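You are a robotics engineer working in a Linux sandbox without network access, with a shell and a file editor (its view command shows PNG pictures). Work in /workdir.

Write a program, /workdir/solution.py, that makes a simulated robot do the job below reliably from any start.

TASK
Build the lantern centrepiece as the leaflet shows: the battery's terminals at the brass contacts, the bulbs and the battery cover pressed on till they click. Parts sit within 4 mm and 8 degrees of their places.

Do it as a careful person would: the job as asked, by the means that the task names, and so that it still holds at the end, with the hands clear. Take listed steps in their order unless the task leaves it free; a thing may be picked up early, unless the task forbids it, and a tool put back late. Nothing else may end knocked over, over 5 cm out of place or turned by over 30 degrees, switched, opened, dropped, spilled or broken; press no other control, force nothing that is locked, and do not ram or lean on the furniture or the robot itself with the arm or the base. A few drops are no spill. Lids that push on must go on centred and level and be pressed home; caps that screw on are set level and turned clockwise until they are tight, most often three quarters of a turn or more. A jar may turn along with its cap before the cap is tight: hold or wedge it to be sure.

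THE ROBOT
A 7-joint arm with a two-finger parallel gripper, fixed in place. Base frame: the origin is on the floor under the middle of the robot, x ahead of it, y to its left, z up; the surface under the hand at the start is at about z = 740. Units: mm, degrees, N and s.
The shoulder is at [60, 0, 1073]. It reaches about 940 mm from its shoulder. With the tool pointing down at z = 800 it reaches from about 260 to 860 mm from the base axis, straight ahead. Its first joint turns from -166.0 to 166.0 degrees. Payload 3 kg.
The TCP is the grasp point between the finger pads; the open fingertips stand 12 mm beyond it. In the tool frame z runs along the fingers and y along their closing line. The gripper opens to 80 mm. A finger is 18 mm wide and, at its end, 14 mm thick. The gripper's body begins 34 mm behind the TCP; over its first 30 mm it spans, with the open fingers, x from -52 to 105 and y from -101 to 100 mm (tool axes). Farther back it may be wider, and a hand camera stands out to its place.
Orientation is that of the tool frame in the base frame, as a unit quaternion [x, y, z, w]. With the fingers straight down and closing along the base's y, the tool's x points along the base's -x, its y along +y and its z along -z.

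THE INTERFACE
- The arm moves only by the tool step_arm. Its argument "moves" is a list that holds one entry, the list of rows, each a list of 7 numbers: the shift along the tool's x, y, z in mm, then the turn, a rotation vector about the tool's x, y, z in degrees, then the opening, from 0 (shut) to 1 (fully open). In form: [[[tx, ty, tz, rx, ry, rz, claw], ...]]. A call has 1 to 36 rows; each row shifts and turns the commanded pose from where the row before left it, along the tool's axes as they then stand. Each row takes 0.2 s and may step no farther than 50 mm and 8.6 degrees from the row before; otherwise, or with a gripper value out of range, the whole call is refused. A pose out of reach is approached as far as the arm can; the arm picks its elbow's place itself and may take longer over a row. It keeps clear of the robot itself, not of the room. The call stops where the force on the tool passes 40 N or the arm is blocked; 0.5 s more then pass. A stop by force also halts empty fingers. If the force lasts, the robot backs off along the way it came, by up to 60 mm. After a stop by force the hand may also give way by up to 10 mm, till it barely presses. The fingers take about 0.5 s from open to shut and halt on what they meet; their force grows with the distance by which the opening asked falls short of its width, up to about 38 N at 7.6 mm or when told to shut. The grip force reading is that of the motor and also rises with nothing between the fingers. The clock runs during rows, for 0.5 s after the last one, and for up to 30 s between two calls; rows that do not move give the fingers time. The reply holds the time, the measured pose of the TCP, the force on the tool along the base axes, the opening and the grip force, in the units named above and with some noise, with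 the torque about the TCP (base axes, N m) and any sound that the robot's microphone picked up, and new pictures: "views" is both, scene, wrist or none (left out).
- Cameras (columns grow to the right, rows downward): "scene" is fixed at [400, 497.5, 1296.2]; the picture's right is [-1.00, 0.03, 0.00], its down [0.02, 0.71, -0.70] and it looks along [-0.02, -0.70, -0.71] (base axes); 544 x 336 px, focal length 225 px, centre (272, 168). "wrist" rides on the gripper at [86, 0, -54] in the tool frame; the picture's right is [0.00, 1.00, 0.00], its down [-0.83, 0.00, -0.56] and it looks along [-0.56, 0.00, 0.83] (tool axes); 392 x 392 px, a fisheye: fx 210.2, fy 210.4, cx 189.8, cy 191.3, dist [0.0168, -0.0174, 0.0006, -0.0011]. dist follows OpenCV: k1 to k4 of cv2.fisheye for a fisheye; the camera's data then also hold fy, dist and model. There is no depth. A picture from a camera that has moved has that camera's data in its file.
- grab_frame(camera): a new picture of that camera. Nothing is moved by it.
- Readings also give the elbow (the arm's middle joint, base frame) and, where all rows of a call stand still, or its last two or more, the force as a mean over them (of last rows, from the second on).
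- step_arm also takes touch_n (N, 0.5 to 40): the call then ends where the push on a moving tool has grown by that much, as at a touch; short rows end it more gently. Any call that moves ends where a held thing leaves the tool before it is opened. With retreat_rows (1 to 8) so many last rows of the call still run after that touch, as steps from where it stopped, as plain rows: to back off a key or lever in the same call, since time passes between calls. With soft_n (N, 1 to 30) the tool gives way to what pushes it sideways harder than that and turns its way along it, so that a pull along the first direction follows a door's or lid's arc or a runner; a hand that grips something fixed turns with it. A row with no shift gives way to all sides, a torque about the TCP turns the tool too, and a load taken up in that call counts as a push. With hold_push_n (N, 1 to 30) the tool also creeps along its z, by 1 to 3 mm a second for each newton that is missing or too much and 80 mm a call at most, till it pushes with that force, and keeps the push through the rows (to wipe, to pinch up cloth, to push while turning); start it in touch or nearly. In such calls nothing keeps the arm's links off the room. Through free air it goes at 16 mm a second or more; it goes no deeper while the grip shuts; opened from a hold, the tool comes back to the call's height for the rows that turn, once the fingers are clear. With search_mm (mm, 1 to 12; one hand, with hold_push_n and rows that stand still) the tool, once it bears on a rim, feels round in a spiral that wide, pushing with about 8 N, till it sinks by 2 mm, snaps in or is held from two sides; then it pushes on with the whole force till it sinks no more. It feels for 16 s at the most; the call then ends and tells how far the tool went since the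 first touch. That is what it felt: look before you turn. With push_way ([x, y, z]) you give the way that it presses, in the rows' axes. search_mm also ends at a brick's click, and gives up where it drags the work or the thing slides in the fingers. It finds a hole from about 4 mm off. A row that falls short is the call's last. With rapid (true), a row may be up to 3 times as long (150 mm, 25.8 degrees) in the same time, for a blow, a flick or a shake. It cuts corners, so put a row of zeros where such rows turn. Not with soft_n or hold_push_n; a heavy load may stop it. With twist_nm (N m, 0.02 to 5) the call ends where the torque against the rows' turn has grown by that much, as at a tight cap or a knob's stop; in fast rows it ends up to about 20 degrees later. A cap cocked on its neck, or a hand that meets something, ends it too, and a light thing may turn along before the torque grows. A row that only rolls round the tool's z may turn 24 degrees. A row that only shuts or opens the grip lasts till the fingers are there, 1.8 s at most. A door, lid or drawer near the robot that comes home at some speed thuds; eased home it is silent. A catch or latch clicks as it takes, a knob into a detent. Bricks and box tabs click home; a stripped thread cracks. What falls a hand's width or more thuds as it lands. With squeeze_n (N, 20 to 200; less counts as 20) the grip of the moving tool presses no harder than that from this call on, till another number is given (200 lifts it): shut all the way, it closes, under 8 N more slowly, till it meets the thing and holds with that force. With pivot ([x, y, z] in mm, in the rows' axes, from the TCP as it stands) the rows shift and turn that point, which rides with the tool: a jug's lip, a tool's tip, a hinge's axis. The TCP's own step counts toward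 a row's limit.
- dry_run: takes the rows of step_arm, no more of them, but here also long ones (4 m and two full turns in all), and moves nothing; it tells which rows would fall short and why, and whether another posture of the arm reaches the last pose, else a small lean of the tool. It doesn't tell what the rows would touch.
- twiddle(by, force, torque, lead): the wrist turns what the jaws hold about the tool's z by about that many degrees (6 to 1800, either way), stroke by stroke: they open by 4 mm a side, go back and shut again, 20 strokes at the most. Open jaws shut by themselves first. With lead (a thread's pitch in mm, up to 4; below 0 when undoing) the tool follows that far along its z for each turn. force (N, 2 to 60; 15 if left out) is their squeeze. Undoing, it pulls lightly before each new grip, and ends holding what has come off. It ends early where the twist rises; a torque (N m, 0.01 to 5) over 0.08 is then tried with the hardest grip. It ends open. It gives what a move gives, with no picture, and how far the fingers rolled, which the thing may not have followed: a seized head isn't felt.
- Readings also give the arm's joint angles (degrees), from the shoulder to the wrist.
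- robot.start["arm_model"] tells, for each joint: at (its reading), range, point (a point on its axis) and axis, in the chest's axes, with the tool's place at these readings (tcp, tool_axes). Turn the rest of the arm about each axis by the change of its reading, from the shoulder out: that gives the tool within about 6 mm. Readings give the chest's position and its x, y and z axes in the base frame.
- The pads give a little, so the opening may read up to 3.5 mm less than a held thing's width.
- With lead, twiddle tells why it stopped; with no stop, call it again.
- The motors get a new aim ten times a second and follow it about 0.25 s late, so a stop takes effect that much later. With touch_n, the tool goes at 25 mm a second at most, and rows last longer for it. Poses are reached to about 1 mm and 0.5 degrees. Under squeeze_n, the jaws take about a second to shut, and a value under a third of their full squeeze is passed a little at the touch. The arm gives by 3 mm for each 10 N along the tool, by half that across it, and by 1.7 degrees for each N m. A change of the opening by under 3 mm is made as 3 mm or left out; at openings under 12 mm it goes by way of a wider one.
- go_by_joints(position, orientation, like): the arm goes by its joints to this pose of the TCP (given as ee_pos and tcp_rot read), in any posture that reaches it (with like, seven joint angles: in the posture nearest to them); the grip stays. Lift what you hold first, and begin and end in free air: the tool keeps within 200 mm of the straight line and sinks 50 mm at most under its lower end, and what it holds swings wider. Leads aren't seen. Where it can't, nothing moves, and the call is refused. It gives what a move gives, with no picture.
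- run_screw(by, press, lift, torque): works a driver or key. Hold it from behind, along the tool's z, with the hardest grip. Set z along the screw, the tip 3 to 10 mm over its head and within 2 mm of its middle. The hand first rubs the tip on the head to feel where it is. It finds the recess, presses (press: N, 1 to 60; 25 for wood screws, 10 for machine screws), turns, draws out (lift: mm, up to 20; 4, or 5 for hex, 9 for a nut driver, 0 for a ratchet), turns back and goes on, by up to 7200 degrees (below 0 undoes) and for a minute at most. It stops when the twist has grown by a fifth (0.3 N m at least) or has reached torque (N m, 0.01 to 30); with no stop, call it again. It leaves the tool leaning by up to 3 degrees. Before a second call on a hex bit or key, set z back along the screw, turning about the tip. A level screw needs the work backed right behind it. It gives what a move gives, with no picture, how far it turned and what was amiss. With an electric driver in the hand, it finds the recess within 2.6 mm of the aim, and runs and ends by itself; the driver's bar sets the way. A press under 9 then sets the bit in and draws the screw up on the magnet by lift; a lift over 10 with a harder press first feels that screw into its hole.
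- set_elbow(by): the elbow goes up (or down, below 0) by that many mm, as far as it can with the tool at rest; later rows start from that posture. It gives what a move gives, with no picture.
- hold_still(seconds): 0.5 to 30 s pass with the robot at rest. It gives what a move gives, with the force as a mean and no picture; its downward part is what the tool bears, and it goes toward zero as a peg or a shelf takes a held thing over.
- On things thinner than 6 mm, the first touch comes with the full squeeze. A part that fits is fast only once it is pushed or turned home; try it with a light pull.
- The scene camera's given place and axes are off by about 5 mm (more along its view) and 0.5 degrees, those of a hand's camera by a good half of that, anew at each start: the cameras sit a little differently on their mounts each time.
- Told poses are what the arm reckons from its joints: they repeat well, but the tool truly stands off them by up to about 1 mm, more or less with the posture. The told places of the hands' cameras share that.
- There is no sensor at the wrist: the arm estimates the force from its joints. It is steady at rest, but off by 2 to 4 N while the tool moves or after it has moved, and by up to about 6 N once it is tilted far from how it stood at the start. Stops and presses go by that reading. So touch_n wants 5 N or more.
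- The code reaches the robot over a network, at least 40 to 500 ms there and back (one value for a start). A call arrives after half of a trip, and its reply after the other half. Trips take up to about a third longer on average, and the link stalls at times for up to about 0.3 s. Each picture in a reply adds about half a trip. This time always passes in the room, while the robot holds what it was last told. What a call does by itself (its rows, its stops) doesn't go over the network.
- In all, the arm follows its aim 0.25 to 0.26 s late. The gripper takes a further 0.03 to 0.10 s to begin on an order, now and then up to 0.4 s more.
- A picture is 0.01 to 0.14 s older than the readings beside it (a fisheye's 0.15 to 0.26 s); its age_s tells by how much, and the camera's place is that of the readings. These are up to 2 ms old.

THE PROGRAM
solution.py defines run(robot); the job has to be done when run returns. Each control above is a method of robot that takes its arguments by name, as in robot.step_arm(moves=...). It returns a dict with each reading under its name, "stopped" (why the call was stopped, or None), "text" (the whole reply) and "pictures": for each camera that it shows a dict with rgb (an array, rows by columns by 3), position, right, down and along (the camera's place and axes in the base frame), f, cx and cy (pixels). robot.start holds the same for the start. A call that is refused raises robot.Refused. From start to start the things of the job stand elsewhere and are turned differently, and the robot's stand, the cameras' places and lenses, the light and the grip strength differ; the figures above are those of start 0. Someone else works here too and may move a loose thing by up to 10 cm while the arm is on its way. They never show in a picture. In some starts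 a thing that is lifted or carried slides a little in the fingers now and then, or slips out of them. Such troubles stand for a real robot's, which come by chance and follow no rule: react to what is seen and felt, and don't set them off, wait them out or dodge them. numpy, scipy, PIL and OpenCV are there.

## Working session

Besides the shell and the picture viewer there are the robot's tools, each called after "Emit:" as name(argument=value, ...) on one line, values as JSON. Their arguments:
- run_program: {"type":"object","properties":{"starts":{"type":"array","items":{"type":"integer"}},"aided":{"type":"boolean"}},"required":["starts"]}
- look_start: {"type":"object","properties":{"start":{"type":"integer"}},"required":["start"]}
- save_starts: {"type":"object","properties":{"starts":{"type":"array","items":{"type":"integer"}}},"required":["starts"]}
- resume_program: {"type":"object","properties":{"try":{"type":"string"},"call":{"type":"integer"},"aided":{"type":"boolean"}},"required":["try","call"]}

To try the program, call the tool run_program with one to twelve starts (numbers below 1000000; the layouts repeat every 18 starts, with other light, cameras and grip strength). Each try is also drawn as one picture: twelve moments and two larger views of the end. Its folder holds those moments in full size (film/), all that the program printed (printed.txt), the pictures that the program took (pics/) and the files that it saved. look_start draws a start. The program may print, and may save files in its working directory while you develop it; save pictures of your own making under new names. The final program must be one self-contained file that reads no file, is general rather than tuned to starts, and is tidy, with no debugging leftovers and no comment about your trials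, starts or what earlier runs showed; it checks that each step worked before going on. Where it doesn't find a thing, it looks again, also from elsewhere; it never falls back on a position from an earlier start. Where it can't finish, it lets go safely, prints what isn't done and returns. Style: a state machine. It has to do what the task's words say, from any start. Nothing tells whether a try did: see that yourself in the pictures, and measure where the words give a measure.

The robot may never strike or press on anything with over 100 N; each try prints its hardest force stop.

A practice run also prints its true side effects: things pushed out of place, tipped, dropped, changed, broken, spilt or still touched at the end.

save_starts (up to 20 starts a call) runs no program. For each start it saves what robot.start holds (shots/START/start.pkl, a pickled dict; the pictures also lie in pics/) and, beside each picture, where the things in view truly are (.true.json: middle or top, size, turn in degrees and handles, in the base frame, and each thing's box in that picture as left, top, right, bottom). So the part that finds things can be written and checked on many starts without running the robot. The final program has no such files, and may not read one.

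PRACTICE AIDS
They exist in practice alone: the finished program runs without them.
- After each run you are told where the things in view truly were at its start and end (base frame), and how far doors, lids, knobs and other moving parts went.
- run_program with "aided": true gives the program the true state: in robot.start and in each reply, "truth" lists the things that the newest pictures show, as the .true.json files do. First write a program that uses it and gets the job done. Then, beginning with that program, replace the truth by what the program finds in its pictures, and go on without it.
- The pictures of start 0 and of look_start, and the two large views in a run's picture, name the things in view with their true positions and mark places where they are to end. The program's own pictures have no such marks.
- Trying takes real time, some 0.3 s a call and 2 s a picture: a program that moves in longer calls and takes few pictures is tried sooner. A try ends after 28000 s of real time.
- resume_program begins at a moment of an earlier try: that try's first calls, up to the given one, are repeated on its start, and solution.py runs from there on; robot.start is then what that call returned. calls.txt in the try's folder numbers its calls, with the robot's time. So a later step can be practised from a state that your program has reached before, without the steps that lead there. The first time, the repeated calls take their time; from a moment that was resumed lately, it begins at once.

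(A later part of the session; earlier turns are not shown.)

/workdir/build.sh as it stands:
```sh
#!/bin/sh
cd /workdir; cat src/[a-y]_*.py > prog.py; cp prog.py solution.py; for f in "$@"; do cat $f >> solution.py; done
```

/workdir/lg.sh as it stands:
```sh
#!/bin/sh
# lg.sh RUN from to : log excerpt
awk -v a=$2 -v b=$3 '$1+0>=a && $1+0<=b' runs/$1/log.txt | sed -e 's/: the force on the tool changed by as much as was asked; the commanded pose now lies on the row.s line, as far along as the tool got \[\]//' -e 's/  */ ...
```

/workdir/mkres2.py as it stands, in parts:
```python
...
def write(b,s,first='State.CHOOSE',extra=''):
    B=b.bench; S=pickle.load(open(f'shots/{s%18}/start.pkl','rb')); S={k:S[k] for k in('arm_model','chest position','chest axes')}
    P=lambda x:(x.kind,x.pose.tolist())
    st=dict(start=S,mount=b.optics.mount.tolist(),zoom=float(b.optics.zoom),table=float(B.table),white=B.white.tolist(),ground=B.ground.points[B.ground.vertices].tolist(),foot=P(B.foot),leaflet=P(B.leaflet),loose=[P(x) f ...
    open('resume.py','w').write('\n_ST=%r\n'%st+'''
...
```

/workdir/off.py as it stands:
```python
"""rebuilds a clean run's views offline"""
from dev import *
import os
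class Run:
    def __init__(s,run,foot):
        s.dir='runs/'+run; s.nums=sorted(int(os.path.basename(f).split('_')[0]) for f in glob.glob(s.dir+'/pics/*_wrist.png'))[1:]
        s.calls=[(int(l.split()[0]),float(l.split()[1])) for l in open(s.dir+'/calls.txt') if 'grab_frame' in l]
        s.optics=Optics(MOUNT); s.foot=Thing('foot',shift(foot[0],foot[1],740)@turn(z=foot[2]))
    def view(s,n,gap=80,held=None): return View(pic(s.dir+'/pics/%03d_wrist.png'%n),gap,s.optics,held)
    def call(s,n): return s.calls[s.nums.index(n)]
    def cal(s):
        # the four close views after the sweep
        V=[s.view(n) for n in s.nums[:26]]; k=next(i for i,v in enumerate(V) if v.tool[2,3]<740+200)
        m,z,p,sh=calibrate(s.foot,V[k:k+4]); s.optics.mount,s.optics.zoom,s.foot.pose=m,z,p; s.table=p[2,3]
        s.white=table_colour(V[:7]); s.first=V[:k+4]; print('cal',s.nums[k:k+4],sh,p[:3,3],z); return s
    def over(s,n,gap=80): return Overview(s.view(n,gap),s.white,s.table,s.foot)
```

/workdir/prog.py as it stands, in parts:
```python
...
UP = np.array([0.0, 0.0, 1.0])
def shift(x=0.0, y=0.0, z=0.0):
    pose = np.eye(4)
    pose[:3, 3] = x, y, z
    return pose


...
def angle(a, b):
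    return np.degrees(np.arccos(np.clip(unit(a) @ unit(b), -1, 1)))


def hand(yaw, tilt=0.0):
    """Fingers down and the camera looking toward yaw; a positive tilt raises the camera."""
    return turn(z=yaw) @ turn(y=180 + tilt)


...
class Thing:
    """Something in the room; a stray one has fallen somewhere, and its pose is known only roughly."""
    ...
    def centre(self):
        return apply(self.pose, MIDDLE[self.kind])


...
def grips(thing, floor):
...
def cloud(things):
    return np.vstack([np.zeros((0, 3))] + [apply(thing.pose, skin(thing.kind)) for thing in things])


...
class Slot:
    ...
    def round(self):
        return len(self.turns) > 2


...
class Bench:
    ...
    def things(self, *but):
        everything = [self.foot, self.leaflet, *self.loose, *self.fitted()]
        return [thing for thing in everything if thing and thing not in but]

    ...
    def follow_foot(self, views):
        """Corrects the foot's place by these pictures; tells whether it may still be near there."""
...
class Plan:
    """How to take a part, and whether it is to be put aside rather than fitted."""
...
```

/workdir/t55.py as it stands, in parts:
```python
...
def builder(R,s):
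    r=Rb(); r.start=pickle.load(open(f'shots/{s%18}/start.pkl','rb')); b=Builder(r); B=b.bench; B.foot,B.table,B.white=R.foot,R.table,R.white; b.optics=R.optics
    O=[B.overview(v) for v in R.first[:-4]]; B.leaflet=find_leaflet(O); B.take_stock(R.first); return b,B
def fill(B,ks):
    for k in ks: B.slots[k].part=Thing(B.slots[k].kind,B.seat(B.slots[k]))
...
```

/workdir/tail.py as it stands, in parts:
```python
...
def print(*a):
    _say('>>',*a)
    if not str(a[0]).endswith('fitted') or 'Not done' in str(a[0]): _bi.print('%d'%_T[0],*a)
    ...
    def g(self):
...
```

```bash
cd /workdir && export OMP_NUM_THREADS=1 OPENBLAS_NUM_THREADS=1 && cat > mkres4.py <<'E'
from mkres2 import *
R=Run('038_start236',(465,115,176)).cal(); b,B=builder(R,236); B.ground=ConvexHull(cloud(B.things())[:,:2])
K='medium stem'; part=[t for t in B.loose if t.kind==K][0]
B.loose=[t for t in B.loose if t.kind not in('battery','cover','short stem','medium stem')]; B.follow_foot([R.view(324,26.5)]); fill(B,range(5))
v=R.view(316,46); tilt=angle(v.tool[:3,2],-UP)*np.sign(v.tool[2,0]); h=inv(shift(z=70)@hand(0,round(tilt)))
print(tilt,[(t.kind,t.centre.round()) for t in B.loose])
write(b,236,'State.CARRY',"self.as_grasped=np.array(%r); B.held=Thing(%r,self.as_grasped); self.held_width=26.6; part=Thing(%r,np.array(%r)); self.plan=Plan(part,min(grips(part,B.table),key=lambda g:abs(g.pose[2]-inv(self.as_grasped)[2]).sum()),None,0); self.arm.opening=0; self.surveys=1"%(h.tolist(),K,K,part.pose.tolist()))
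E
python mkres4.py && ./build.sh tail.py resume.py; cat runs/038_start236/printed.txt; sed -n 296,311p runs/038_start236/calls.txt | tr '\n' ';'; python - <<'E'
from off import *
R=Run('038_start236',(465,115,176))
for n in R.nums:
    if 300<n<400: print(n,R.call(n),R.view(n).tool[:3,3].round())
E
```

```text
cal [67, 71, 74, 78] 0.9196564599056879 [464.74 115.75 740.87] 0.9978302344989537
-32.01146236662672 [('yellow lantern', array([525., -28., 764.])), ('yellow lantern', array([ 674., -136.,  764.])), ('white lantern', array([ 648., -252.,  764.])), ('white lantern', array([ 447., -225.,  764.])), ('holder', array([720., 460., 751.])), ('red lantern', array([600., -54., 764.])), ('bulb', array([572., 343., 749.])), ('bulb', array([430., 373., 749.])), ('long stem', array([517., 611., 795.])), ('bulb', array([607., 238., 749.])), ('bulb', array([495., 456., 749.])), ('bulb', array([655., 486., 749.]))]
battery fitted
medium stem put aside
the cover is not where it was seen
cover fitted
short stem fitted
the short stem has slid in the fingers
short stem fitted
medium stem fitted
the medium stem has slid in the fingers
the medium stem is not where it was seen
medium stem put aside
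medium stem fitted
long stem fitted
pressing the bulb home
bulb fitted
pressing the bulb home
bulb fitted
bulb fitted
pressing the bulb home
bulb fitted
bulb fitted
white lantern fitted
white lantern fitted
yellow lantern fitted
yellow lantern fitted
red lantern fitted
The centrepiece is built.
296 401.7 s grab_frame;297 403.0 s step_arm;298 403.8 s step_arm;299 404.6 s step_arm;300 406.1 s step_arm;301 407.0 s step_arm;302 408.1 s hold_still;303 408.2 s grab_frame;304 409.4 s step_arm;305 410.2 s step_arm;306 411.0 s step_arm;307 412.7 s step_arm;308 413.5 s step_arm;309 414.7 s hold_still;310 414.8 s grab_frame;311 415.9 s step_arm;305 (270, 369.6) [532.  81. 858.]
313 (277, 378.6) [818. 443. 922.]
316 (280, 381.4) [818. 443. 849.]
324 (288, 390.9) [818. 444. 923.]
330 (293, 399.0) [393.  90. 883.]
333 (296, 401.7) [392.  90. 850.]
340 (303, 408.2) [392.  91. 849.]
347 (310, 414.8) [393.  91. 850.]
355 (317, 421.3) [391.  89. 850.]
362 (324, 428.0) [392.  89. 850.]
369 (331, 434.5) [391.  91. 850.]
373 (335, 438.1) [393.  90. 884.]
377 (338, 441.0) [393.  90. 852.]
384 (345, 448.1) [392.  90. 851.]
391 (352, 455.2) [394.  91. 851.]
398 (359, 462.5) [391.  90. 851.]
```

Emit:
resume_program(try="038_start236", call=293, aided=true)

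```text
start 236: the program ran to its end; ended at 916 s after 418 calls; force stops 0; side effects: none; picture: runs/040_start236/film.png
truly, at the start (base frame, mm): oak centrepiece foot middle [465.0, 115.0, 754.0], turned 176.0 degrees; short stem middle [676.0, 282.0, 769.0], turned -126.0 degrees; small white lantern middle [649.0, -253.0, 763.0], turned -128.0 degrees; medium stem middle [733.0, 296.0, 781.0], turned 179.0 degrees; small yellow lantern middle [525.0, -28.0, 763.0], turned 180.0 degrees; long stem middle [518.0, 611.0, 794.0], turned -114.0 degrees; small red lantern middle [600.0, -55.0, 763.0], turned 90.0 degrees; medium stem middle [819.0, 443.0, 781.0], turned 178.0 degrees; small yellow lantern middle [674.0, -136.0, 763.0], turned -60.0 degrees; short stem middle [517.0, 243.0, 769.0], turned -139.0 degrees; small white lantern middle [447.0, -225.0, 763.0], turned 38.0 degrees; block battery middle [727.0, 18.0, 748.0], turned 2.0 degrees; lantern bulb middle [609.0, 239.0, 748.0], turned 20.0 degrees; lantern bulb middle [432.0, 373.0, 748.0], turned 26.0 degrees; lantern bulb middle [496.0, 457.0, 748.0], turned 19.0 degrees; lantern bulb middle [572.0, 343.0, 748.0], turned -165.0 degrees
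truly, at the end (base frame, mm): oak centrepiece foot middle [464.0, 115.0, 754.0], turned 176.0 degrees; short stem middle [602.0, 75.0, 777.0], turned -138.0 degrees; small white lantern middle [323.0, 95.0, 821.0], turned 95.0 degrees; medium stem middle [532.0, 80.0, 789.0], turned 144.0 degrees; small yellow lantern middle [392.0, 90.0, 846.0], turned -3.0 degrees; long stem middle [463.0, 85.0, 802.0], turned -149.0 degrees; small red lantern middle [462.0, 86.0, 871.0], turned 72.0 degrees; medium stem middle [392.0, 90.0, 789.0], turned -16.0 degrees; small yellow lantern middle [532.0, 80.0, 846.0], turned -49.0 degrees; short stem middle [323.0, 94.0, 777.0], turned -144.0 degrees; small white lantern middle [603.0, 75.0, 821.0], turned 62.0 degrees; lantern bulb middle [392.0, 90.0, 838.0], turned 101.0 degrees; lantern bulb middle [323.0, 94.0, 813.0], turned 101.0 degrees; battery cover middle [466.0, 138.0, 776.0], turned 176.0 degrees
410 the medium stem has slid in the fingers
915 The centrepiece is built.
```

```bash
cd /workdir && ./lg.sh 040_start236 0 440 | head -50
```

```text
 399.0 CARRY call 1 medium stem
 401.4 hold medium stem [0] [-0.04 -0.16 -0.52 0.06 0.03 -0.04] sup 0.74 gap 26.8
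 401.4 loc follow_foot foot [0] [0.14 0.18 -0.02 0 0 0.01] sup [0.80]
 401.4 INSERT call 3 medium stem
 404.2 hold medium stem [1] [-0.14 -0.17 -0.46 0.05 0.01 -0.03] sup 0.72 gap 26.8
 404.2 loc follow_foot foot [1] [0.29 0.11 -0.32 0 0 -0.02] sup [0.78]
 408.8 ! stopped in row 5 [393.5 90.4 838.8] F [-1.6 1.8 0.3] gap 26.8
 410.7 hold medium stem [2] [0.29 0.20 0.69 -0.09 -0.08 0.06] sup 0.65 gap 26.6
 410.7 sag medium stem 2 [-4.6 0.4 2.7 -0.3 -4.2 0.2] sup 0.81
 410.7 >> the medium stem has slid in the fingers
 412.1 CARRY call 12 medium stem
 414.2 hold medium stem [3] [-0.04 -0.05 0.03 -0.02 -0.01 0.01] sup 0.79 gap 26.6
 414.2 loc follow_foot foot [3] [-0.21 -0.10 -0.02 0 0 0.04] sup [0.81]
 414.2 INSERT call 14 medium stem
 417.0 hold medium stem [4] [-0.07 0.06 0.02 -0.07 -0.01 0.03] sup 0.82 gap 26.6
 417.0 loc follow_foot foot [4] [0.04 -0.03 -0.06 0 0 -0.01] sup [0.83]
 424.3 ! stopped in row 17 [393.5 90.2 819.1] F [-1.2 0.5 2.1] gap 26.6
 426.9 CHECK call 22 medium stem
 429.3 loc follow_foot foot [5] [-0.03 0.03 0.12 0 0 -0.01] sup [0.78]
 429.3 loc standing_proud medium stem [5] [0 0 0.22 0 0 0] sup [0.74]
 429.3 loc standing_proud medium stem [5] [0 0.03 -0.28 0 0 0] sup [0.42]
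 429.3 loc standing_proud medium stem [5] [-0.03 -0.01 -0.23 0 0 0] sup [0.38]
 429.3 >> medium stem fitted
 429.3 CHOOSE call 24 medium stem
 429.3 plan long stem [517 611 795] cost 3 tilt -0 
 429.3 APPROACH call 24 long stem
 438.5 loc found_again long stem [6] [0.37 0.46 -0.08 0 0 0.08] sup [0.80]
```

```bash
cd /workdir && ./build.sh && python lint.py && cp solution.py v/final_v9.py && rm -rf src_v9 && cp -r src src_v9 && grep -n "#" solution.py | cut -c1-150; grep -nE "open\(|pickle|truth|import " solution.py
```

```text
2184 lines
19:# ---------------------------------------------------------------- poses
74:# ---------------------------------------------------------------- shapes
241:# ---------------------------------------------------------------- pictures
326:# Weights of red, green and blue by which a colour stands out; other colours take any edge.
329:# Pixels; far more than one edge point's scatter, since neighbours err alike.
331:# Pixels within which the rounds of a fit look for edges, from a good guess and from a poor one.
499:# ---------------------------------------------------------------- finding things
502:# The kinds that a patch of these colours may be.
871:# ---------------------------------------------------------------- the arm
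992:# ---------------------------------------------------------------- grips and free space
1148:# Boxes in the tool's frame, as ranges of x, y and z: body, connector, camera and its stalk.
1151:# The same with no allowance for its rounded edges, for grips that can be had no other way.
1268:# ---------------------------------------------------------------- the map
1435:# ---------------------------------------------------------------- planning
1640:# ---------------------------------------------------------------- the job
1689:    # ---- moving
1760:    # ---- looking
1832:    # ---- states
7:from collections import Counter
8:from dataclasses import dataclass, replace
9:from enum import Enum, auto
10:from functools import lru_cache
11:from itertools import combinations, islice, product
13:import cv2
14:import numpy as np
15:from numpy.linalg import inv, norm
16:from scipy.spatial import ConvexHull, KDTree
17:from scipy.spatial.transform import Rotation
```

Emit:
run_program(starts=[248,249,250,251,252,253,254,255,256,257,258,259])

```text
start 248: the program ran to its end; ended at 841 s after 689 calls; force stops 0; side effects: none; picture: runs/041_start248/film.png
truly, at the start (base frame, mm): oak centrepiece foot middle [401.0, -226.0, 754.0], turned 14.0 degrees; short stem middle [770.0, -131.0, 769.0], turned -132.0 degrees; small white lantern middle [436.0, -614.0, 763.0], turned -136.0 degrees; medium stem middle [727.0, -312.0, 781.0], turned 63.0 degrees; small yellow lantern middle [241.0, -439.0, 763.0], turned -102.0 degrees; long stem middle [503.0, 17.0, 794.0], turned 106.0 degrees; small red lantern middle [371.0, -539.0, 763.0], turned -143.0 degrees; medium stem middle [731.0, -165.0, 781.0], turned 128.0 degrees; small yellow lantern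 middle [328.0, -639.0, 763.0], turned 31.0 degrees; short stem middle [833.0, -338.0, 769.0], turned 121.0 degrees; small white lantern middle [125.0, -488.0, 763.0], turned -29.0 degrees; block battery middle [457.0, -525.0, 748.0], turned 175.0 degrees; lantern bulb middle [654.0, -137.0, 748.0], turned -108.0 degrees; lantern bulb middle [620.0, -75.0, 748.0], turned -165.0 degrees; lantern bulb middle [725.0, -60.0, 748.0], turned 106.0 degrees; battery cover middle [558.0, -347.0, 750.0], turned -164.0 degrees
truly, at the end (base frame, mm): oak centrepiece foot middle [401.0, -226.0, 754.0], turned 14.0 degrees; short stem middle [258.0, -231.0, 777.0], turned 151.0 degrees; small white lantern middle [530.0, -162.0, 821.0], turned -109.0 degrees; medium stem middle [325.0, -213.0, 789.0], turned -146.0 degrees; small yellow lantern middle [326.0, -214.0, 846.0], turned -74.0 degrees; long stem middle [393.0, -196.0, 802.0], turned 61.0 degrees; small red lantern middle [394.0, -196.0, 871.0], turned -113.0 degrees; medium stem middle [461.0, -179.0, 789.0], turned 116.0 degrees; small yellow lantern middle [462.0, -180.0, 846.0], turned 74.0 degrees; short stem middle [530.0, -162.0, 777.0], turned -48.0 degrees; small white lantern middle [257.0, -230.0, 821.0], turned -165.0 degrees; battery cover middle [407.0, -248.0, 776.0], turned -166.0 degrees
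battery fitted
cover fitted
short stem fitted
short stem fitted
medium stem fitted
medium stem fitted
long stem fitted
bulb fitted
bulb fitted
bulb fitted
bulb fitted
bulb put aside
bulb fitted
white lantern fitted
white lantern fitted
yellow lantern fitted
yellow lantern fitted
red lantern fitted
The centrepiece is built.

start 249: the program ran to its end; ended at 957 s after 721 calls; force stops 0; side effects: none; picture: runs/041_start249/film.png
truly, at the start (base frame, mm): oak centrepiece foot middle [495.0, 81.0, 754.0], turned -172.0 degrees; short stem middle [692.0, 421.0, 769.0], turned -7.0 degrees; small white lantern middle [780.0, -293.0, 763.0], turned 144.0 degrees; medium stem middle [437.0, 344.0, 781.0], turned -2.0 degrees; small yellow lantern middle [505.0, -157.0, 763.0], turned -1.0 degrees; long stem middle [852.0, 418.0, 794.0], turned 100.0 degrees; small red lantern middle [720.0, -3.0, 763.0], turned -174.0 degrees; medium stem middle [841.0, 234.0, 781.0], turned -179.0 degrees; small yellow lantern middle [828.0, -159.0, 763.0], turned 27.0 degrees; short stem middle [506.0, 236.0, 769.0], turned -164.0 degrees; small white lantern middle [627.0, -154.0, 763.0], turned 71.0 degrees; block battery middle [825.0, 33.0, 748.0], turned -13.0 degrees; lantern bulb middle [558.0, 305.0, 748.0], turned -152.0 degrees; lantern bulb middle [460.0, 294.0, 748.0], turned -134.0 degrees; lantern bulb middle [614.0, 573.0, 748.0], turned 20.0 degrees; lantern bulb middle [597.0, 401.0, 748.0], turned 174.0 degrees
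truly, at the end (base frame, mm): oak centrepiece foot middle [495.0, 81.0, 754.0], turned -172.0 degrees; short stem middle [637.0, 70.0, 777.0], turned -32.0 degrees; small white lantern middle [360.0, 32.0, 821.0], turned -31.0 degrees; medium stem middle [568.0, 61.0, 789.0], turned -43.0 degrees; small yellow lantern middle [569.0, 60.0, 846.0], turned 20.0 degrees; long stem middle [499.0, 51.0, 802.0], turned -135.0 degrees; small red lantern middle [499.0, 51.0, 871.0], turned -137.0 degrees; medium stem middle [429.0, 42.0, 789.0], turned -48.0 degrees; small yellow lantern middle [428.0, 42.0, 846.0], turned 157.0 degrees; small white lantern middle [638.0, 70.0, 821.0], turned 92.0 degrees; lantern bulb middle [360.0, 32.0, 813.0], turned -81.0 degrees; battery cover middle [492.0, 104.0, 776.0], turned 8.0 degrees
battery fitted
the cover has slid in the fingers
cover fitted
short stem fitted
short stem fitted
medium stem fitted
medium stem fitted
long stem fitted
bulb fitted
bulb fitted
bulb fitted
bulb fitted
bulb put aside
bulb fitted
white lantern fitted
white lantern fitted
yellow lantern fitted
yellow lantern fitted
red lantern fitted
The centrepiece is built.

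start 250: the program ran to its end; ended at 908 s after 718 calls; force stops 0; side effects: none; picture: runs/041_start250/film.png
truly, at the start (base frame, mm): oak centrepiece foot middle [501.0, 199.0, 754.0], turned -74.0 degrees; short stem middle [708.0, 345.0, 769.0], turned -167.0 degrees; small white lantern middle [787.0, -204.0, 763.0], turned -79.0 degrees; medium stem middle [477.0, 509.0, 781.0], turned 43.0 degrees; small yellow lantern middle [403.0, -48.0, 763.0], turned 90.0 degrees; long stem middle [646.0, 414.0, 794.0], turned -66.0 degrees; small red lantern middle [661.0, -6.0, 763.0], turned -69.0 degrees; medium stem middle [821.0, 416.0, 781.0], turned -150.0 degrees; small yellow lantern middle [813.0, -55.0, 763.0], turned -41.0 degrees; short stem middle [682.0, 616.0, 769.0], turned 162.0 degrees; small white lantern middle [533.0, -117.0, 763.0], turned -5.0 degrees; block battery middle [736.0, 81.0, 748.0], turned -98.0 degrees; lantern bulb middle [643.0, 337.0, 748.0], turned 38.0 degrees; lantern bulb middle [511.0, 436.0, 748.0], turned 21.0 degrees; lantern bulb middle [607.0, 569.0, 748.0], turned 75.0 degrees; lantern bulb middle [769.0, 355.0, 748.0], turned -166.0 degrees
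truly, at the end (base frame, mm): oak centrepiece foot middle [501.0, 199.0, 754.0], turned -74.0 degrees; small white lantern middle [569.0, 73.0, 821.0], turned -16.0 degrees; medium stem middle [511.0, 275.0, 789.0], turned 30.0 degrees; small yellow lantern middle [550.0, 140.0, 846.0], turned 150.0 degrees; long stem middle [531.0, 207.0, 802.0], turned -84.0 degrees; small red lantern middle [531.0, 207.0, 871.0], turned 6.0 degrees; medium stem middle [550.0, 140.0, 789.0], turned 16.0 degrees; small yellow lantern middle [512.0, 274.0, 846.0], turned 5.0 degrees; short stem middle [570.0, 73.0, 777.0], turned -66.0 degrees; small white lantern middle [493.0, 343.0, 821.0], turned 56.0 degrees; battery cover middle [480.0, 193.0, 776.0], turned 106.0 degrees
battery fitted
cover fitted
short stem fitted
short stem fitted
medium stem fitted
medium stem fitted
long stem fitted
bulb fitted
pressing the bulb home
bulb fitted
bulb fitted
bulb put aside
bulb fitted
bulb put aside
bulb fitted
white lantern fitted
white lantern fitted
yellow lantern fitted
yellow lantern fitted
red lantern fitted
The centrepiece is built.

start 251: the program ran to its end; ended at 1031 s after 796 calls; force stops 0; side effects: none; picture: runs/041_start251/film.png
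truly, at the start (base frame, mm): oak centrepiece foot middle [589.0, 122.0, 754.0], turned -87.0 degrees; short stem middle [797.0, 381.0, 769.0], turned -136.0 degrees; small white lantern middle [653.0, -200.0, 763.0], turned 108.0 degrees; medium stem middle [446.0, 451.0, 781.0], turned -100.0 degrees; small yellow lantern middle [355.0, -9.0, 763.0], turned 39.0 degrees; long stem middle [537.0, 483.0, 794.0], turned 105.0 degrees; small red lantern middle [720.0, -18.0, 763.0], turned 41.0 degrees; medium stem middle [854.0, 431.0, 781.0], turned 154.0 degrees; small yellow lantern middle [744.0, -130.0, 763.0], turned 76.0 degrees; short stem middle [654.0, 373.0, 769.0], turned 42.0 degrees; small white lantern middle [529.0, -271.0, 763.0], turned -136.0 degrees; block battery middle [746.0, 165.0, 748.0], turned -51.0 degrees; lantern bulb middle [483.0, 373.0, 748.0], turned 70.0 degrees; lantern bulb middle [560.0, 333.0, 748.0], turned 102.0 degrees; lantern bulb middle [572.0, 416.0, 748.0], turned 40.0 degrees; lantern bulb middle [626.0, 481.0, 748.0], turned -5.0 degrees
truly, at the end (base frame, mm): oak centrepiece foot middle [589.0, 122.0, 754.0], turned -87.0 degrees; short stem middle [626.0, -16.0, 777.0], turned -165.0 degrees; small white lantern middle [627.0, -16.0, 821.0], turned 154.0 degrees; medium stem middle [616.0, 193.0, 789.0], turned -117.0 degrees; small yellow lantern middle [623.0, 54.0, 846.0], turned -1.0 degrees; long stem middle [619.0, 124.0, 802.0], turned 72.0 degrees; small red lantern middle [620.0, 124.0, 871.0], turned -75.0 degrees; medium stem middle [623.0, 54.0, 789.0], turned -50.0 degrees; small yellow lantern middle [617.0, 193.0, 846.0], turned 112.0 degrees; short stem middle [613.0, 264.0, 777.0], turned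 76.0 degrees; small white lantern middle [613.0, 262.0, 821.0], turned -73.0 degrees; battery cover middle [566.0, 121.0, 776.0], turned 93.0 degrees; stem holder middle [720.0, 460.0, 750.0], turned -90.0 degrees
battery fitted
cover fitted
short stem fitted
the short stem has slid in the fingers
the short stem has slid in the fingers
short stem fitted
medium stem fitted
medium stem fitted
long stem fitted
bulb fitted
bulb fitted
bulb fitted
bulb put aside
bulb fitted
bulb put aside
bulb fitted
white lantern fitted
white lantern fitted
yellow lantern fitted
yellow lantern fitted
red lantern fitted
The centrepiece is built.

start 252: the program ran to its end; ended at 998 s after 706 calls; force stops 0; side effects: none; picture: runs/041_start252/film.png
truly, at the start (base frame, mm): oak centrepiece foot middle [552.0, -107.0, 754.0], turned 22.0 degrees; short stem middle [471.0, 43.0, 769.0], turned 165.0 degrees; small white lantern middle [668.0, -479.0, 763.0], turned 95.0 degrees; medium stem middle [548.0, 126.0, 781.0], turned 84.0 degrees; small yellow lantern middle [527.0, -299.0, 763.0], turned 146.0 degrees; long stem middle [806.0, 295.0, 794.0], turned -37.0 degrees; small red lantern middle [615.0, -321.0, 763.0], turned 90.0 degrees; medium stem middle [540.0, 247.0, 781.0], turned -90.0 degrees; small yellow lantern middle [786.0, -304.0, 763.0], turned 155.0 degrees; short stem middle [475.0, 159.0, 769.0], turned -131.0 degrees; small white lantern middle [491.0, -442.0, 763.0], turned -42.0 degrees; block battery middle [775.0, -148.0, 748.0], turned -107.0 degrees; lantern bulb middle [631.0, 60.0, 748.0], turned 38.0 degrees; lantern bulb middle [598.0, 290.0, 748.0], turned 164.0 degrees; lantern bulb middle [450.0, 366.0, 748.0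], turned 177.0 degrees; lantern bulb middle [663.0, 267.0, 748.0], turned -72.0 degrees
truly, at the end (base frame, mm): oak centrepiece foot middle [553.0, -107.0, 754.0], turned 22.0 degrees; small white lantern middle [671.0, -27.0, 821.0], turned 130.0 degrees; medium stem middle [606.0, -53.0, 789.0], turned 57.0 degrees; small yellow lantern middle [477.0, -105.0, 846.0], turned 168.0 degrees; long stem middle [541.0, -79.0, 802.0], turned -93.0 degrees; small red lantern middle [541.0, -79.0, 871.0], turned 110.0 degrees; medium stem middle [476.0, -105.0, 789.0], turned -129.0 degrees; small yellow lantern middle [606.0, -54.0, 846.0], turned 162.0 degrees; small white lantern middle [412.0, -132.0, 821.0], turned -20.0 degrees; lantern bulb middle [476.0, -105.0, 838.0], turned -84.0 degrees; battery cover middle [561.0, -128.0, 776.0], turned -159.0 degrees; stem holder middle [720.0, 260.0, 750.0], turned -90.0 degrees; leaflet middle [922.0, -36.0, 873.0], turned -88.0 degrees
battery fitted
cover fitted
short stem fitted
short stem fitted
medium stem fitted
medium stem fitted
long stem fitted
bulb fitted
bulb fitted
bulb fitted
bulb put aside
bulb fitted
bulb put aside
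bulb fitted
white lantern fitted
white lantern fitted
yellow lantern fitted
yellow lantern fitted
red lantern fitted
The centrepiece is built.

start 253: the program ran to its end; ended at 1701 s after 1329 calls; force stops 0; side effects: none; picture: runs/041_start253/film.png
truly, at the start (base frame, mm): oak centrepiece foot middle [597.0, 66.0, 754.0], turned -92.0 degrees; short stem middle [549.0, 276.0, 769.0], turned -105.0 degrees; small white lantern middle [738.0, -287.0, 763.0], turned 17.0 degrees; medium stem middle [706.0, -7.0, 781.0], turned -62.0 degrees; small yellow lantern middle [493.0, -202.0, 763.0], turned 14.0 degrees; long stem middle [647.0, 482.0, 794.0], turned 137.0 degrees; small red lantern middle [658.0, -166.0, 763.0], turned 67.0 degrees; medium stem middle [664.0, 423.0, 781.0], turned -165.0 degrees; small yellow lantern middle [937.0, -166.0, 763.0], turned 59.0 degrees; short stem middle [492.0, 36.0, 769.0], turned 27.0 degrees; small white lantern middle [496.0, -370.0, 763.0], turned -151.0 degrees; block battery middle [755.0, -88.0, 748.0], turned -84.0 degrees; lantern bulb middle [501.0, 212.0, 748.0], turned 142.0 degrees; lantern bulb middle [392.0, 246.0, 748.0], turned 113.0 degrees; lantern bulb middle [569.0, 329.0, 748.0], turned 28.0 degrees; lantern bulb middle [622.0, 292.0, 748.0], turned 123.0 degrees
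truly, at the end (base frame, mm): oak centrepiece foot middle [597.0, 66.0, 754.0], turned -92.0 degrees; short stem middle [622.0, -75.0, 777.0], turned -164.0 degrees; small white lantern middle [738.0, -287.0, 763.0], turned 17.0 degrees; medium stem middle [630.0, 135.0, 789.0], turned -47.0 degrees; small yellow lantern middle [493.0, -202.0, 763.0], turned 14.0 degrees; long stem middle [680.0, 447.0, 762.0], turned -120.0 degrees; small red lantern middle [658.0, -166.0, 763.0], turned 67.0 degrees; medium stem middle [625.0, -5.0, 789.0], turned 124.0 degrees; small yellow lantern middle [937.0, -166.0, 763.0], turned 59.0 degrees; short stem middle [632.0, 205.0, 777.0], turned 36.0 degrees; small white lantern middle [496.0, -370.0, 763.0], turned -151.0 degrees; lantern bulb middle [501.0, 212.0, 748.0], turned 142.0 degrees; lantern bulb middle [569.0, 329.0, 748.0], turned 28.0 degrees; lantern bulb middle [622.0, 292.0, 748.0], turned 123.0 degrees; lantern bulb middle [599.0, 415.0, 748.0], turned 49.0 degrees; battery cover middle [574.0, 67.0, 776.0], turned -92.0 degrees
battery fitted
cover fitted
short stem fitted
short stem fitted
medium stem fitted
medium stem fitted
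grasp: the long stem is no longer between the fingers
Not done: long stem not fitted, bulb not fitted, bulb not fitted, bulb not fitted, bulb not fitted, bulb not fitted, white lantern not fitted, white lantern not fitted, yellow lantern not fitted, yellow lantern not fitted, red lantern not fitted

start 254: the program ran to its end; ended at 1104 s after 707 calls; force stops 0; side effects: none; picture: runs/041_start254/film.png
truly, at the start (base frame, mm): oak centrepiece foot middle [465.0, 115.0, 754.0], turned 176.0 degrees; short stem middle [676.0, 282.0, 769.0], turned -126.0 degrees; small white lantern middle [649.0, -253.0, 763.0], turned -128.0 degrees; medium stem middle [733.0, 296.0, 781.0], turned 179.0 degrees; small yellow lantern middle [525.0, -28.0, 763.0], turned 180.0 degrees; long stem middle [518.0, 611.0, 794.0], turned -114.0 degrees; small red lantern middle [600.0, -55.0, 763.0], turned 90.0 degrees; medium stem middle [819.0, 443.0, 781.0], turned 178.0 degrees; small yellow lantern middle [674.0, -136.0, 763.0], turned -60.0 degrees; short stem middle [517.0, 243.0, 769.0], turned -139.0 degrees; small white lantern middle [447.0, -225.0, 763.0], turned 38.0 degrees; block battery middle [727.0, 18.0, 748.0], turned 2.0 degrees; lantern bulb middle [609.0, 239.0, 748.0], turned 20.0 degrees; lantern bulb middle [432.0, 373.0, 748.0], turned 26.0 degrees; lantern bulb middle [496.0, 457.0, 748.0], turned 19.0 degrees; lantern bulb middle [572.0, 343.0, 748.0], turned -165.0 degrees
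truly, at the end (base frame, mm): oak centrepiece foot middle [465.0, 116.0, 754.0], turned 176.0 degrees; small white lantern middle [322.0, 95.0, 821.0], turned 92.0 degrees; medium stem middle [532.0, 80.0, 789.0], turned 147.0 degrees; small yellow lantern middle [532.0, 80.0, 846.0], turned 173.0 degrees; long stem middle [463.0, 85.0, 802.0], turned -155.0 degrees; small red lantern middle [462.0, 85.0, 871.0], turned 70.0 degrees; medium stem middle [393.0, 90.0, 789.0], turned -9.0 degrees; small yellow lantern middle [394.0, 91.0, 846.0], turned -65.0 degrees; short stem middle [602.0, 76.0, 777.0], turned -158.0 degrees; small white lantern middle [602.0, 76.0, 821.0], turned 66.0 degrees; lantern bulb middle [323.0, 95.0, 813.0], turned 75.0 degrees; battery cover middle [466.0, 138.0, 776.0], turned 176.0 degrees
battery fitted
medium stem put aside
cover fitted
short stem fitted
the short stem has slid in the fingers
the short stem has slid in the fingers
short stem fitted
medium stem fitted
medium stem fitted
long stem fitted
bulb fitted
bulb fitted
bulb fitted
bulb fitted
bulb fitted
white lantern fitted
white lantern fitted
the yellow lantern is not where it was seen
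yellow lantern fitted
yellow lantern fitted
red lantern fitted
The centrepiece is built.

start 255: the program ran to its end; ended at 1006 s after 792 calls; force stops 0; side effects: none; picture: runs/041_start255/film.png
truly, at the start (base frame, mm): oak centrepiece foot middle [605.0, 138.0, 754.0], turned -99.0 degrees; short stem middle [606.0, 574.0, 769.0], turned -60.0 degrees; small white lantern middle [810.0, -115.0, 763.0], turned -71.0 degrees; medium stem middle [753.0, 134.0, 781.0], turned 22.0 degrees; small yellow lantern middle [610.0, -99.0, 763.0], turned -50.0 degrees; long stem middle [712.0, 581.0, 794.0], turned -128.0 degrees; small red lantern middle [696.0, -127.0, 763.0], turned -100.0 degrees; medium stem middle [759.0, 243.0, 781.0], turned 17.0 degrees; small yellow lantern middle [791.0, -258.0, 763.0], turned 39.0 degrees; short stem middle [842.0, 190.0, 769.0], turned 159.0 degrees; small white lantern middle [700.0, -303.0, 763.0], turned 48.0 degrees; block battery middle [853.0, 68.0, 748.0], turned 101.0 degrees; lantern bulb middle [480.0, 298.0, 748.0], turned -62.0 degrees; lantern bulb middle [594.0, 360.0, 748.0], turned 16.0 degrees; lantern bulb middle [626.0, 495.0, 748.0], turned -42.0 degrees; lantern bulb middle [684.0, 383.0, 748.0], turned -97.0 degrees
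truly, at the end (base frame, mm): oak centrepiece foot middle [605.0, 138.0, 754.0], turned -99.0 degrees; short stem middle [612.0, -6.0, 777.0], turned -116.0 degrees; small white lantern middle [658.0, 272.0, 821.0], turned -45.0 degrees; medium stem middle [647.0, 202.0, 789.0], turned 34.0 degrees; small yellow lantern middle [624.0, 64.0, 846.0], turned -105.0 degrees; long stem middle [635.0, 133.0, 802.0], turned 18.0 degrees; small red lantern middle [636.0, 132.0, 871.0], turned -62.0 degrees; medium stem middle [624.0, 64.0, 789.0], turned 17.0 degrees; small yellow lantern middle [647.0, 202.0, 846.0], turned 73.0 degrees; short stem middle [658.0, 271.0, 777.0], turned -140.0 degrees; small white lantern middle [614.0, -6.0, 821.0], turned 99.0 degrees; battery cover middle [583.0, 142.0, 776.0], turned 81.0 degrees
battery fitted
medium stem put aside
the short stem has slid in the fingers
short stem put aside
cover fitted
short stem fitted
short stem fitted
medium stem fitted
medium stem fitted
long stem fitted
bulb fitted
bulb fitted
bulb put aside
bulb fitted
bulb fitted
bulb put aside
bulb fitted
the white lantern is not where it was seen
white lantern fitted
white lantern fitted
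yellow lantern fitted
yellow lantern fitted
red lantern fitted
The centrepiece is built.

start 256: the program ran to its end; ended at 792 s after 673 calls; force stops 0; side effects: none; picture: runs/041_start256/film.png
truly, at the start (base frame, mm): oak centrepiece foot middle [442.0, 150.0, 754.0], turned -179.0 degrees; short stem middle [639.0, 320.0, 769.0], turned -59.0 degrees; small white lantern middle [557.0, -214.0, 763.0], turned -134.0 degrees; medium stem middle [617.0, 562.0, 781.0], turned 179.0 degrees; small yellow lantern middle [491.0, -49.0, 763.0], turned 36.0 degrees; long stem middle [426.0, 355.0, 794.0], turned -83.0 degrees; small red lantern middle [753.0, -99.0, 763.0], turned 107.0 degrees; medium stem middle [665.0, 385.0, 781.0], turned -136.0 degrees; small yellow lantern middle [722.0, -238.0, 763.0], turned 127.0 degrees; short stem middle [751.0, 119.0, 769.0], turned -24.0 degrees; small white lantern middle [351.0, -202.0, 763.0], turned -42.0 degrees; block battery middle [635.0, -58.0, 748.0], turned -134.0 degrees; lantern bulb middle [438.0, 259.0, 748.0], turned -74.0 degrees; lantern bulb middle [460.0, 408.0, 748.0], turned -29.0 degrees; lantern bulb middle [383.0, 434.0, 748.0], turned -161.0 degrees; lantern bulb middle [580.0, 241.0, 754.0], turned 56.0 degrees
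truly, at the end (base frame, mm): oak centrepiece foot middle [442.0, 150.0, 754.0], turned -179.0 degrees; short stem middle [302.0, 118.0, 777.0], turned 122.0 degrees; small white lantern middle [584.0, 121.0, 821.0], turned -105.0 degrees; medium stem middle [373.0, 119.0, 789.0], turned -29.0 degrees; small yellow lantern middle [374.0, 120.0, 846.0], turned 37.0 degrees; long stem middle [442.0, 120.0, 802.0], turned -124.0 degrees; small red lantern middle [443.0, 120.0, 871.0], turned 105.0 degrees; medium stem middle [513.0, 121.0, 789.0], turned -153.0 degrees; small yellow lantern middle [513.0, 120.0, 846.0], turned 141.0 degrees; short stem middle [583.0, 121.0, 777.0], turned -19.0 degrees; small white lantern middle [302.0, 119.0, 821.0], turned 35.0 degrees; lantern bulb middle [302.0, 118.0, 813.0], turned 91.0 degrees; lantern bulb middle [373.0, 119.0, 838.0], turned 102.0 degrees; battery cover middle [442.0, 173.0, 776.0], turned -179.0 degrees; stem holder middle [720.0, 410.0, 750.0], turned -90.0 degrees
battery fitted
cover fitted
short stem fitted
short stem fitted
medium stem fitted
medium stem fitted
long stem fitted
bulb fitted
bulb fitted
bulb fitted
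bulb fitted
bulb fitted
white lantern fitted
white lantern fitted
yellow lantern fitted
yellow lantern fitted
red lantern fitted
The centrepiece is built.

start 257: the program ran to its end; ended at 895 s after 731 calls; force stops 0; side effects: none; picture: runs/041_start257/film.png
truly, at the start (base frame, mm): oak centrepiece foot middle [541.0, 136.0, 754.0], turned -87.0 degrees; short stem middle [462.0, 404.0, 769.0], turned -8.0 degrees; small white lantern middle [560.0, -202.0, 763.0], turned 174.0 degrees; medium stem middle [556.0, 448.0, 781.0], turned -174.0 degrees; small yellow lantern middle [565.0, -99.0, 763.0], turned -108.0 degrees; long stem middle [799.0, 506.0, 794.0], turned 129.0 degrees; small red lantern middle [669.0, 12.0, 763.0], turned -177.0 degrees; medium stem middle [620.0, 551.0, 781.0], turned 11.0 degrees; small yellow lantern middle [806.0, -95.0, 763.0], turned -75.0 degrees; short stem middle [739.0, 285.0, 769.0], turned -43.0 degrees; small white lantern middle [652.0, -276.0, 763.0], turned -108.0 degrees; block battery middle [749.0, 16.0, 748.0], turned -17.0 degrees; lantern bulb middle [620.0, 383.0, 754.0], turned 91.0 degrees; lantern bulb middle [518.0, 517.0, 748.0], turned 12.0 degrees; lantern bulb middle [566.0, 627.0, 748.0], turned 85.0 degrees; lantern bulb middle [578.0, 372.0, 748.0], turned -176.0 degrees
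truly, at the end (base frame, mm): oak centrepiece foot middle [541.0, 136.0, 754.0], turned -87.0 degrees; short stem middle [580.0, -3.0, 777.0], turned -40.0 degrees; small white lantern middle [580.0, -4.0, 821.0], turned -137.0 degrees; medium stem middle [568.0, 207.0, 789.0], turned 167.0 degrees; small yellow lantern middle [576.0, 68.0, 846.0], turned -105.0 degrees; long stem middle [572.0, 137.0, 802.0], turned -63.0 degrees; small red lantern middle [573.0, 138.0, 871.0], turned 63.0 degrees; medium stem middle [576.0, 68.0, 789.0], turned -30.0 degrees; small yellow lantern middle [568.0, 206.0, 846.0], turned -41.0 degrees; small white lantern middle [563.0, 276.0, 821.0], turned -45.0 degrees; battery cover middle [519.0, 134.0, 776.0], turned 94.0 degrees; stem holder middle [720.0, 460.0, 750.0], turned -90.0 degrees; leaflet middle [922.0, 252.0, 873.0], turned -93.0 degrees
battery fitted
cover fitted
short stem fitted
short stem fitted
medium stem fitted
medium stem fitted
long stem fitted
bulb fitted
bulb fitted
bulb put aside
bulb fitted
bulb put aside
bulb fitted
bulb put aside
bulb fitted
white lantern fitted
white lantern fitted
yellow lantern fitted
yellow lantern fitted
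red lantern fitted
The centrepiece is built.

start 258: the program ran to its end; ended at 890 s after 676 calls; force stops 0; side effects: none; picture: runs/041_start258/film.png
truly, at the start (base frame, mm): oak centrepiece foot middle [465.0, 148.0, 754.0], turned -170.0 degrees; short stem middle [548.0, 575.0, 769.0], turned -169.0 degrees; small white lantern middle [671.0, -206.0, 763.0], turned 29.0 degrees; medium stem middle [676.0, 143.0, 781.0], turned 101.0 degrees; small yellow lantern middle [413.0, -20.0, 763.0], turned -115.0 degrees; long stem middle [584.0, 486.0, 794.0], turned 80.0 degrees; small red lantern middle [520.0, -56.0, 763.0], turned -20.0 degrees; medium stem middle [617.0, 592.0, 781.0], turned 51.0 degrees; small yellow lantern middle [678.0, -51.0, 763.0], turned -84.0 degrees; short stem middle [778.0, 328.0, 769.0], turned 172.0 degrees; small white lantern middle [605.0, -54.0, 763.0], turned 92.0 degrees; block battery middle [724.0, 82.0, 748.0], turned -3.0 degrees; lantern bulb middle [459.0, 270.0, 748.0], turned -126.0 degrees; lantern bulb middle [579.0, 312.0, 748.0], turned 95.0 degrees; lantern bulb middle [492.0, 356.0, 748.0], turned 116.0 degrees; lantern bulb middle [521.0, 294.0, 748.0], turned -179.0 degrees
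truly, at the end (base frame, mm): oak centrepiece foot middle [465.0, 148.0, 754.0], turned -170.0 degrees; short stem middle [608.0, 142.0, 777.0], turned 50.0 degrees; small white lantern middle [608.0, 143.0, 821.0], turned 55.0 degrees; medium stem middle [539.0, 130.0, 789.0], turned 95.0 degrees; small yellow lantern middle [401.0, 106.0, 846.0], turned -90.0 degrees; long stem middle [470.0, 118.0, 802.0], turned 51.0 degrees; small red lantern middle [471.0, 119.0, 871.0], turned -6.0 degrees; medium stem middle [402.0, 106.0, 789.0], turned 167.0 degrees; small yellow lantern middle [540.0, 130.0, 846.0], turned -74.0 degrees; small white lantern middle [333.0, 94.0, 821.0], turned -75.0 degrees; battery cover middle [461.0, 170.0, 776.0], turned 10.0 degrees
battery fitted
cover fitted
short stem fitted
short stem fitted
medium stem fitted
medium stem fitted
long stem fitted
bulb fitted
the bulb is not where it was seen
bulb fitted
bulb fitted
bulb fitted
bulb fitted
white lantern fitted
white lantern fitted
yellow lantern fitted
yellow lantern fitted
red lantern fitted
The centrepiece is built.

start 259: the program ran to its end; ended at 1090 s after 777 calls; force stops 0; side effects: none; picture: runs/041_start259/film.png
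truly, at the start (base frame, mm): oak centrepiece foot middle [570.0, 73.0, 754.0], turned 99.0 degrees; short stem middle [665.0, 501.0, 769.0], turned -10.0 degrees; small white lantern middle [782.0, -257.0, 763.0], turned -103.0 degrees; medium stem middle [661.0, 450.0, 781.0], turned -25.0 degrees; small yellow lantern middle [541.0, -188.0, 763.0], turned -22.0 degrees; long stem middle [476.0, 306.0, 794.0], turned -30.0 degrees; small red lantern middle [666.0, -169.0, 763.0], turned -157.0 degrees; medium stem middle [650.0, 300.0, 781.0], turned -151.0 degrees; small yellow lantern middle [825.0, -133.0, 763.0], turned -133.0 degrees; short stem middle [724.0, 59.0, 769.0], turned 104.0 degrees; small white lantern middle [616.0, -328.0, 763.0], turned 31.0 degrees; block battery middle [720.0, -2.0, 748.0], turned 3.0 degrees; lantern bulb middle [571.0, 372.0, 748.0], turned -170.0 degrees; lantern bulb middle [646.0, 348.0, 748.0], turned 2.0 degrees; lantern bulb middle [567.0, 416.0, 748.0], turned 35.0 degrees; lantern bulb middle [702.0, 357.0, 748.0], turned 93.0 degrees
truly, at the end (base frame, mm): oak centrepiece foot middle [570.0, 73.0, 754.0], turned 99.0 degrees; small white lantern middle [519.0, 207.0, 821.0], turned -50.0 degrees; medium stem middle [530.0, 137.0, 789.0], turned -31.0 degrees; small yellow lantern middle [551.0, -2.0, 846.0], turned 17.0 degrees; long stem middle [540.0, 68.0, 802.0], turned -51.0 degrees; small red lantern middle [541.0, 68.0, 871.0], turned -100.0 degrees; medium stem middle [551.0, -1.0, 789.0], turned 176.0 degrees; small yellow lantern middle [530.0, 136.0, 846.0], turned -79.0 degrees; small white lantern middle [562.0, -71.0, 821.0], turned 100.0 degrees; lantern bulb middle [530.0, 137.0, 838.0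], turned 3.0 degrees; battery cover middle [593.0, 76.0, 776.0], turned 99.0 degrees; stem holder middle [770.0, 410.0, 750.0], turned -90.0 degrees
battery fitted
cover fitted
short stem fitted
short stem fitted
medium stem fitted
medium stem fitted
long stem fitted
bulb put aside
bulb fitted
bulb put aside
bulb fitted
bulb fitted
bulb put aside
bulb fitted
bulb put aside
bulb fitted
white lantern fitted
white lantern fitted
yellow lantern fitted
yellow lantern fitted
red lantern fitted
The centrepiece is built.
```

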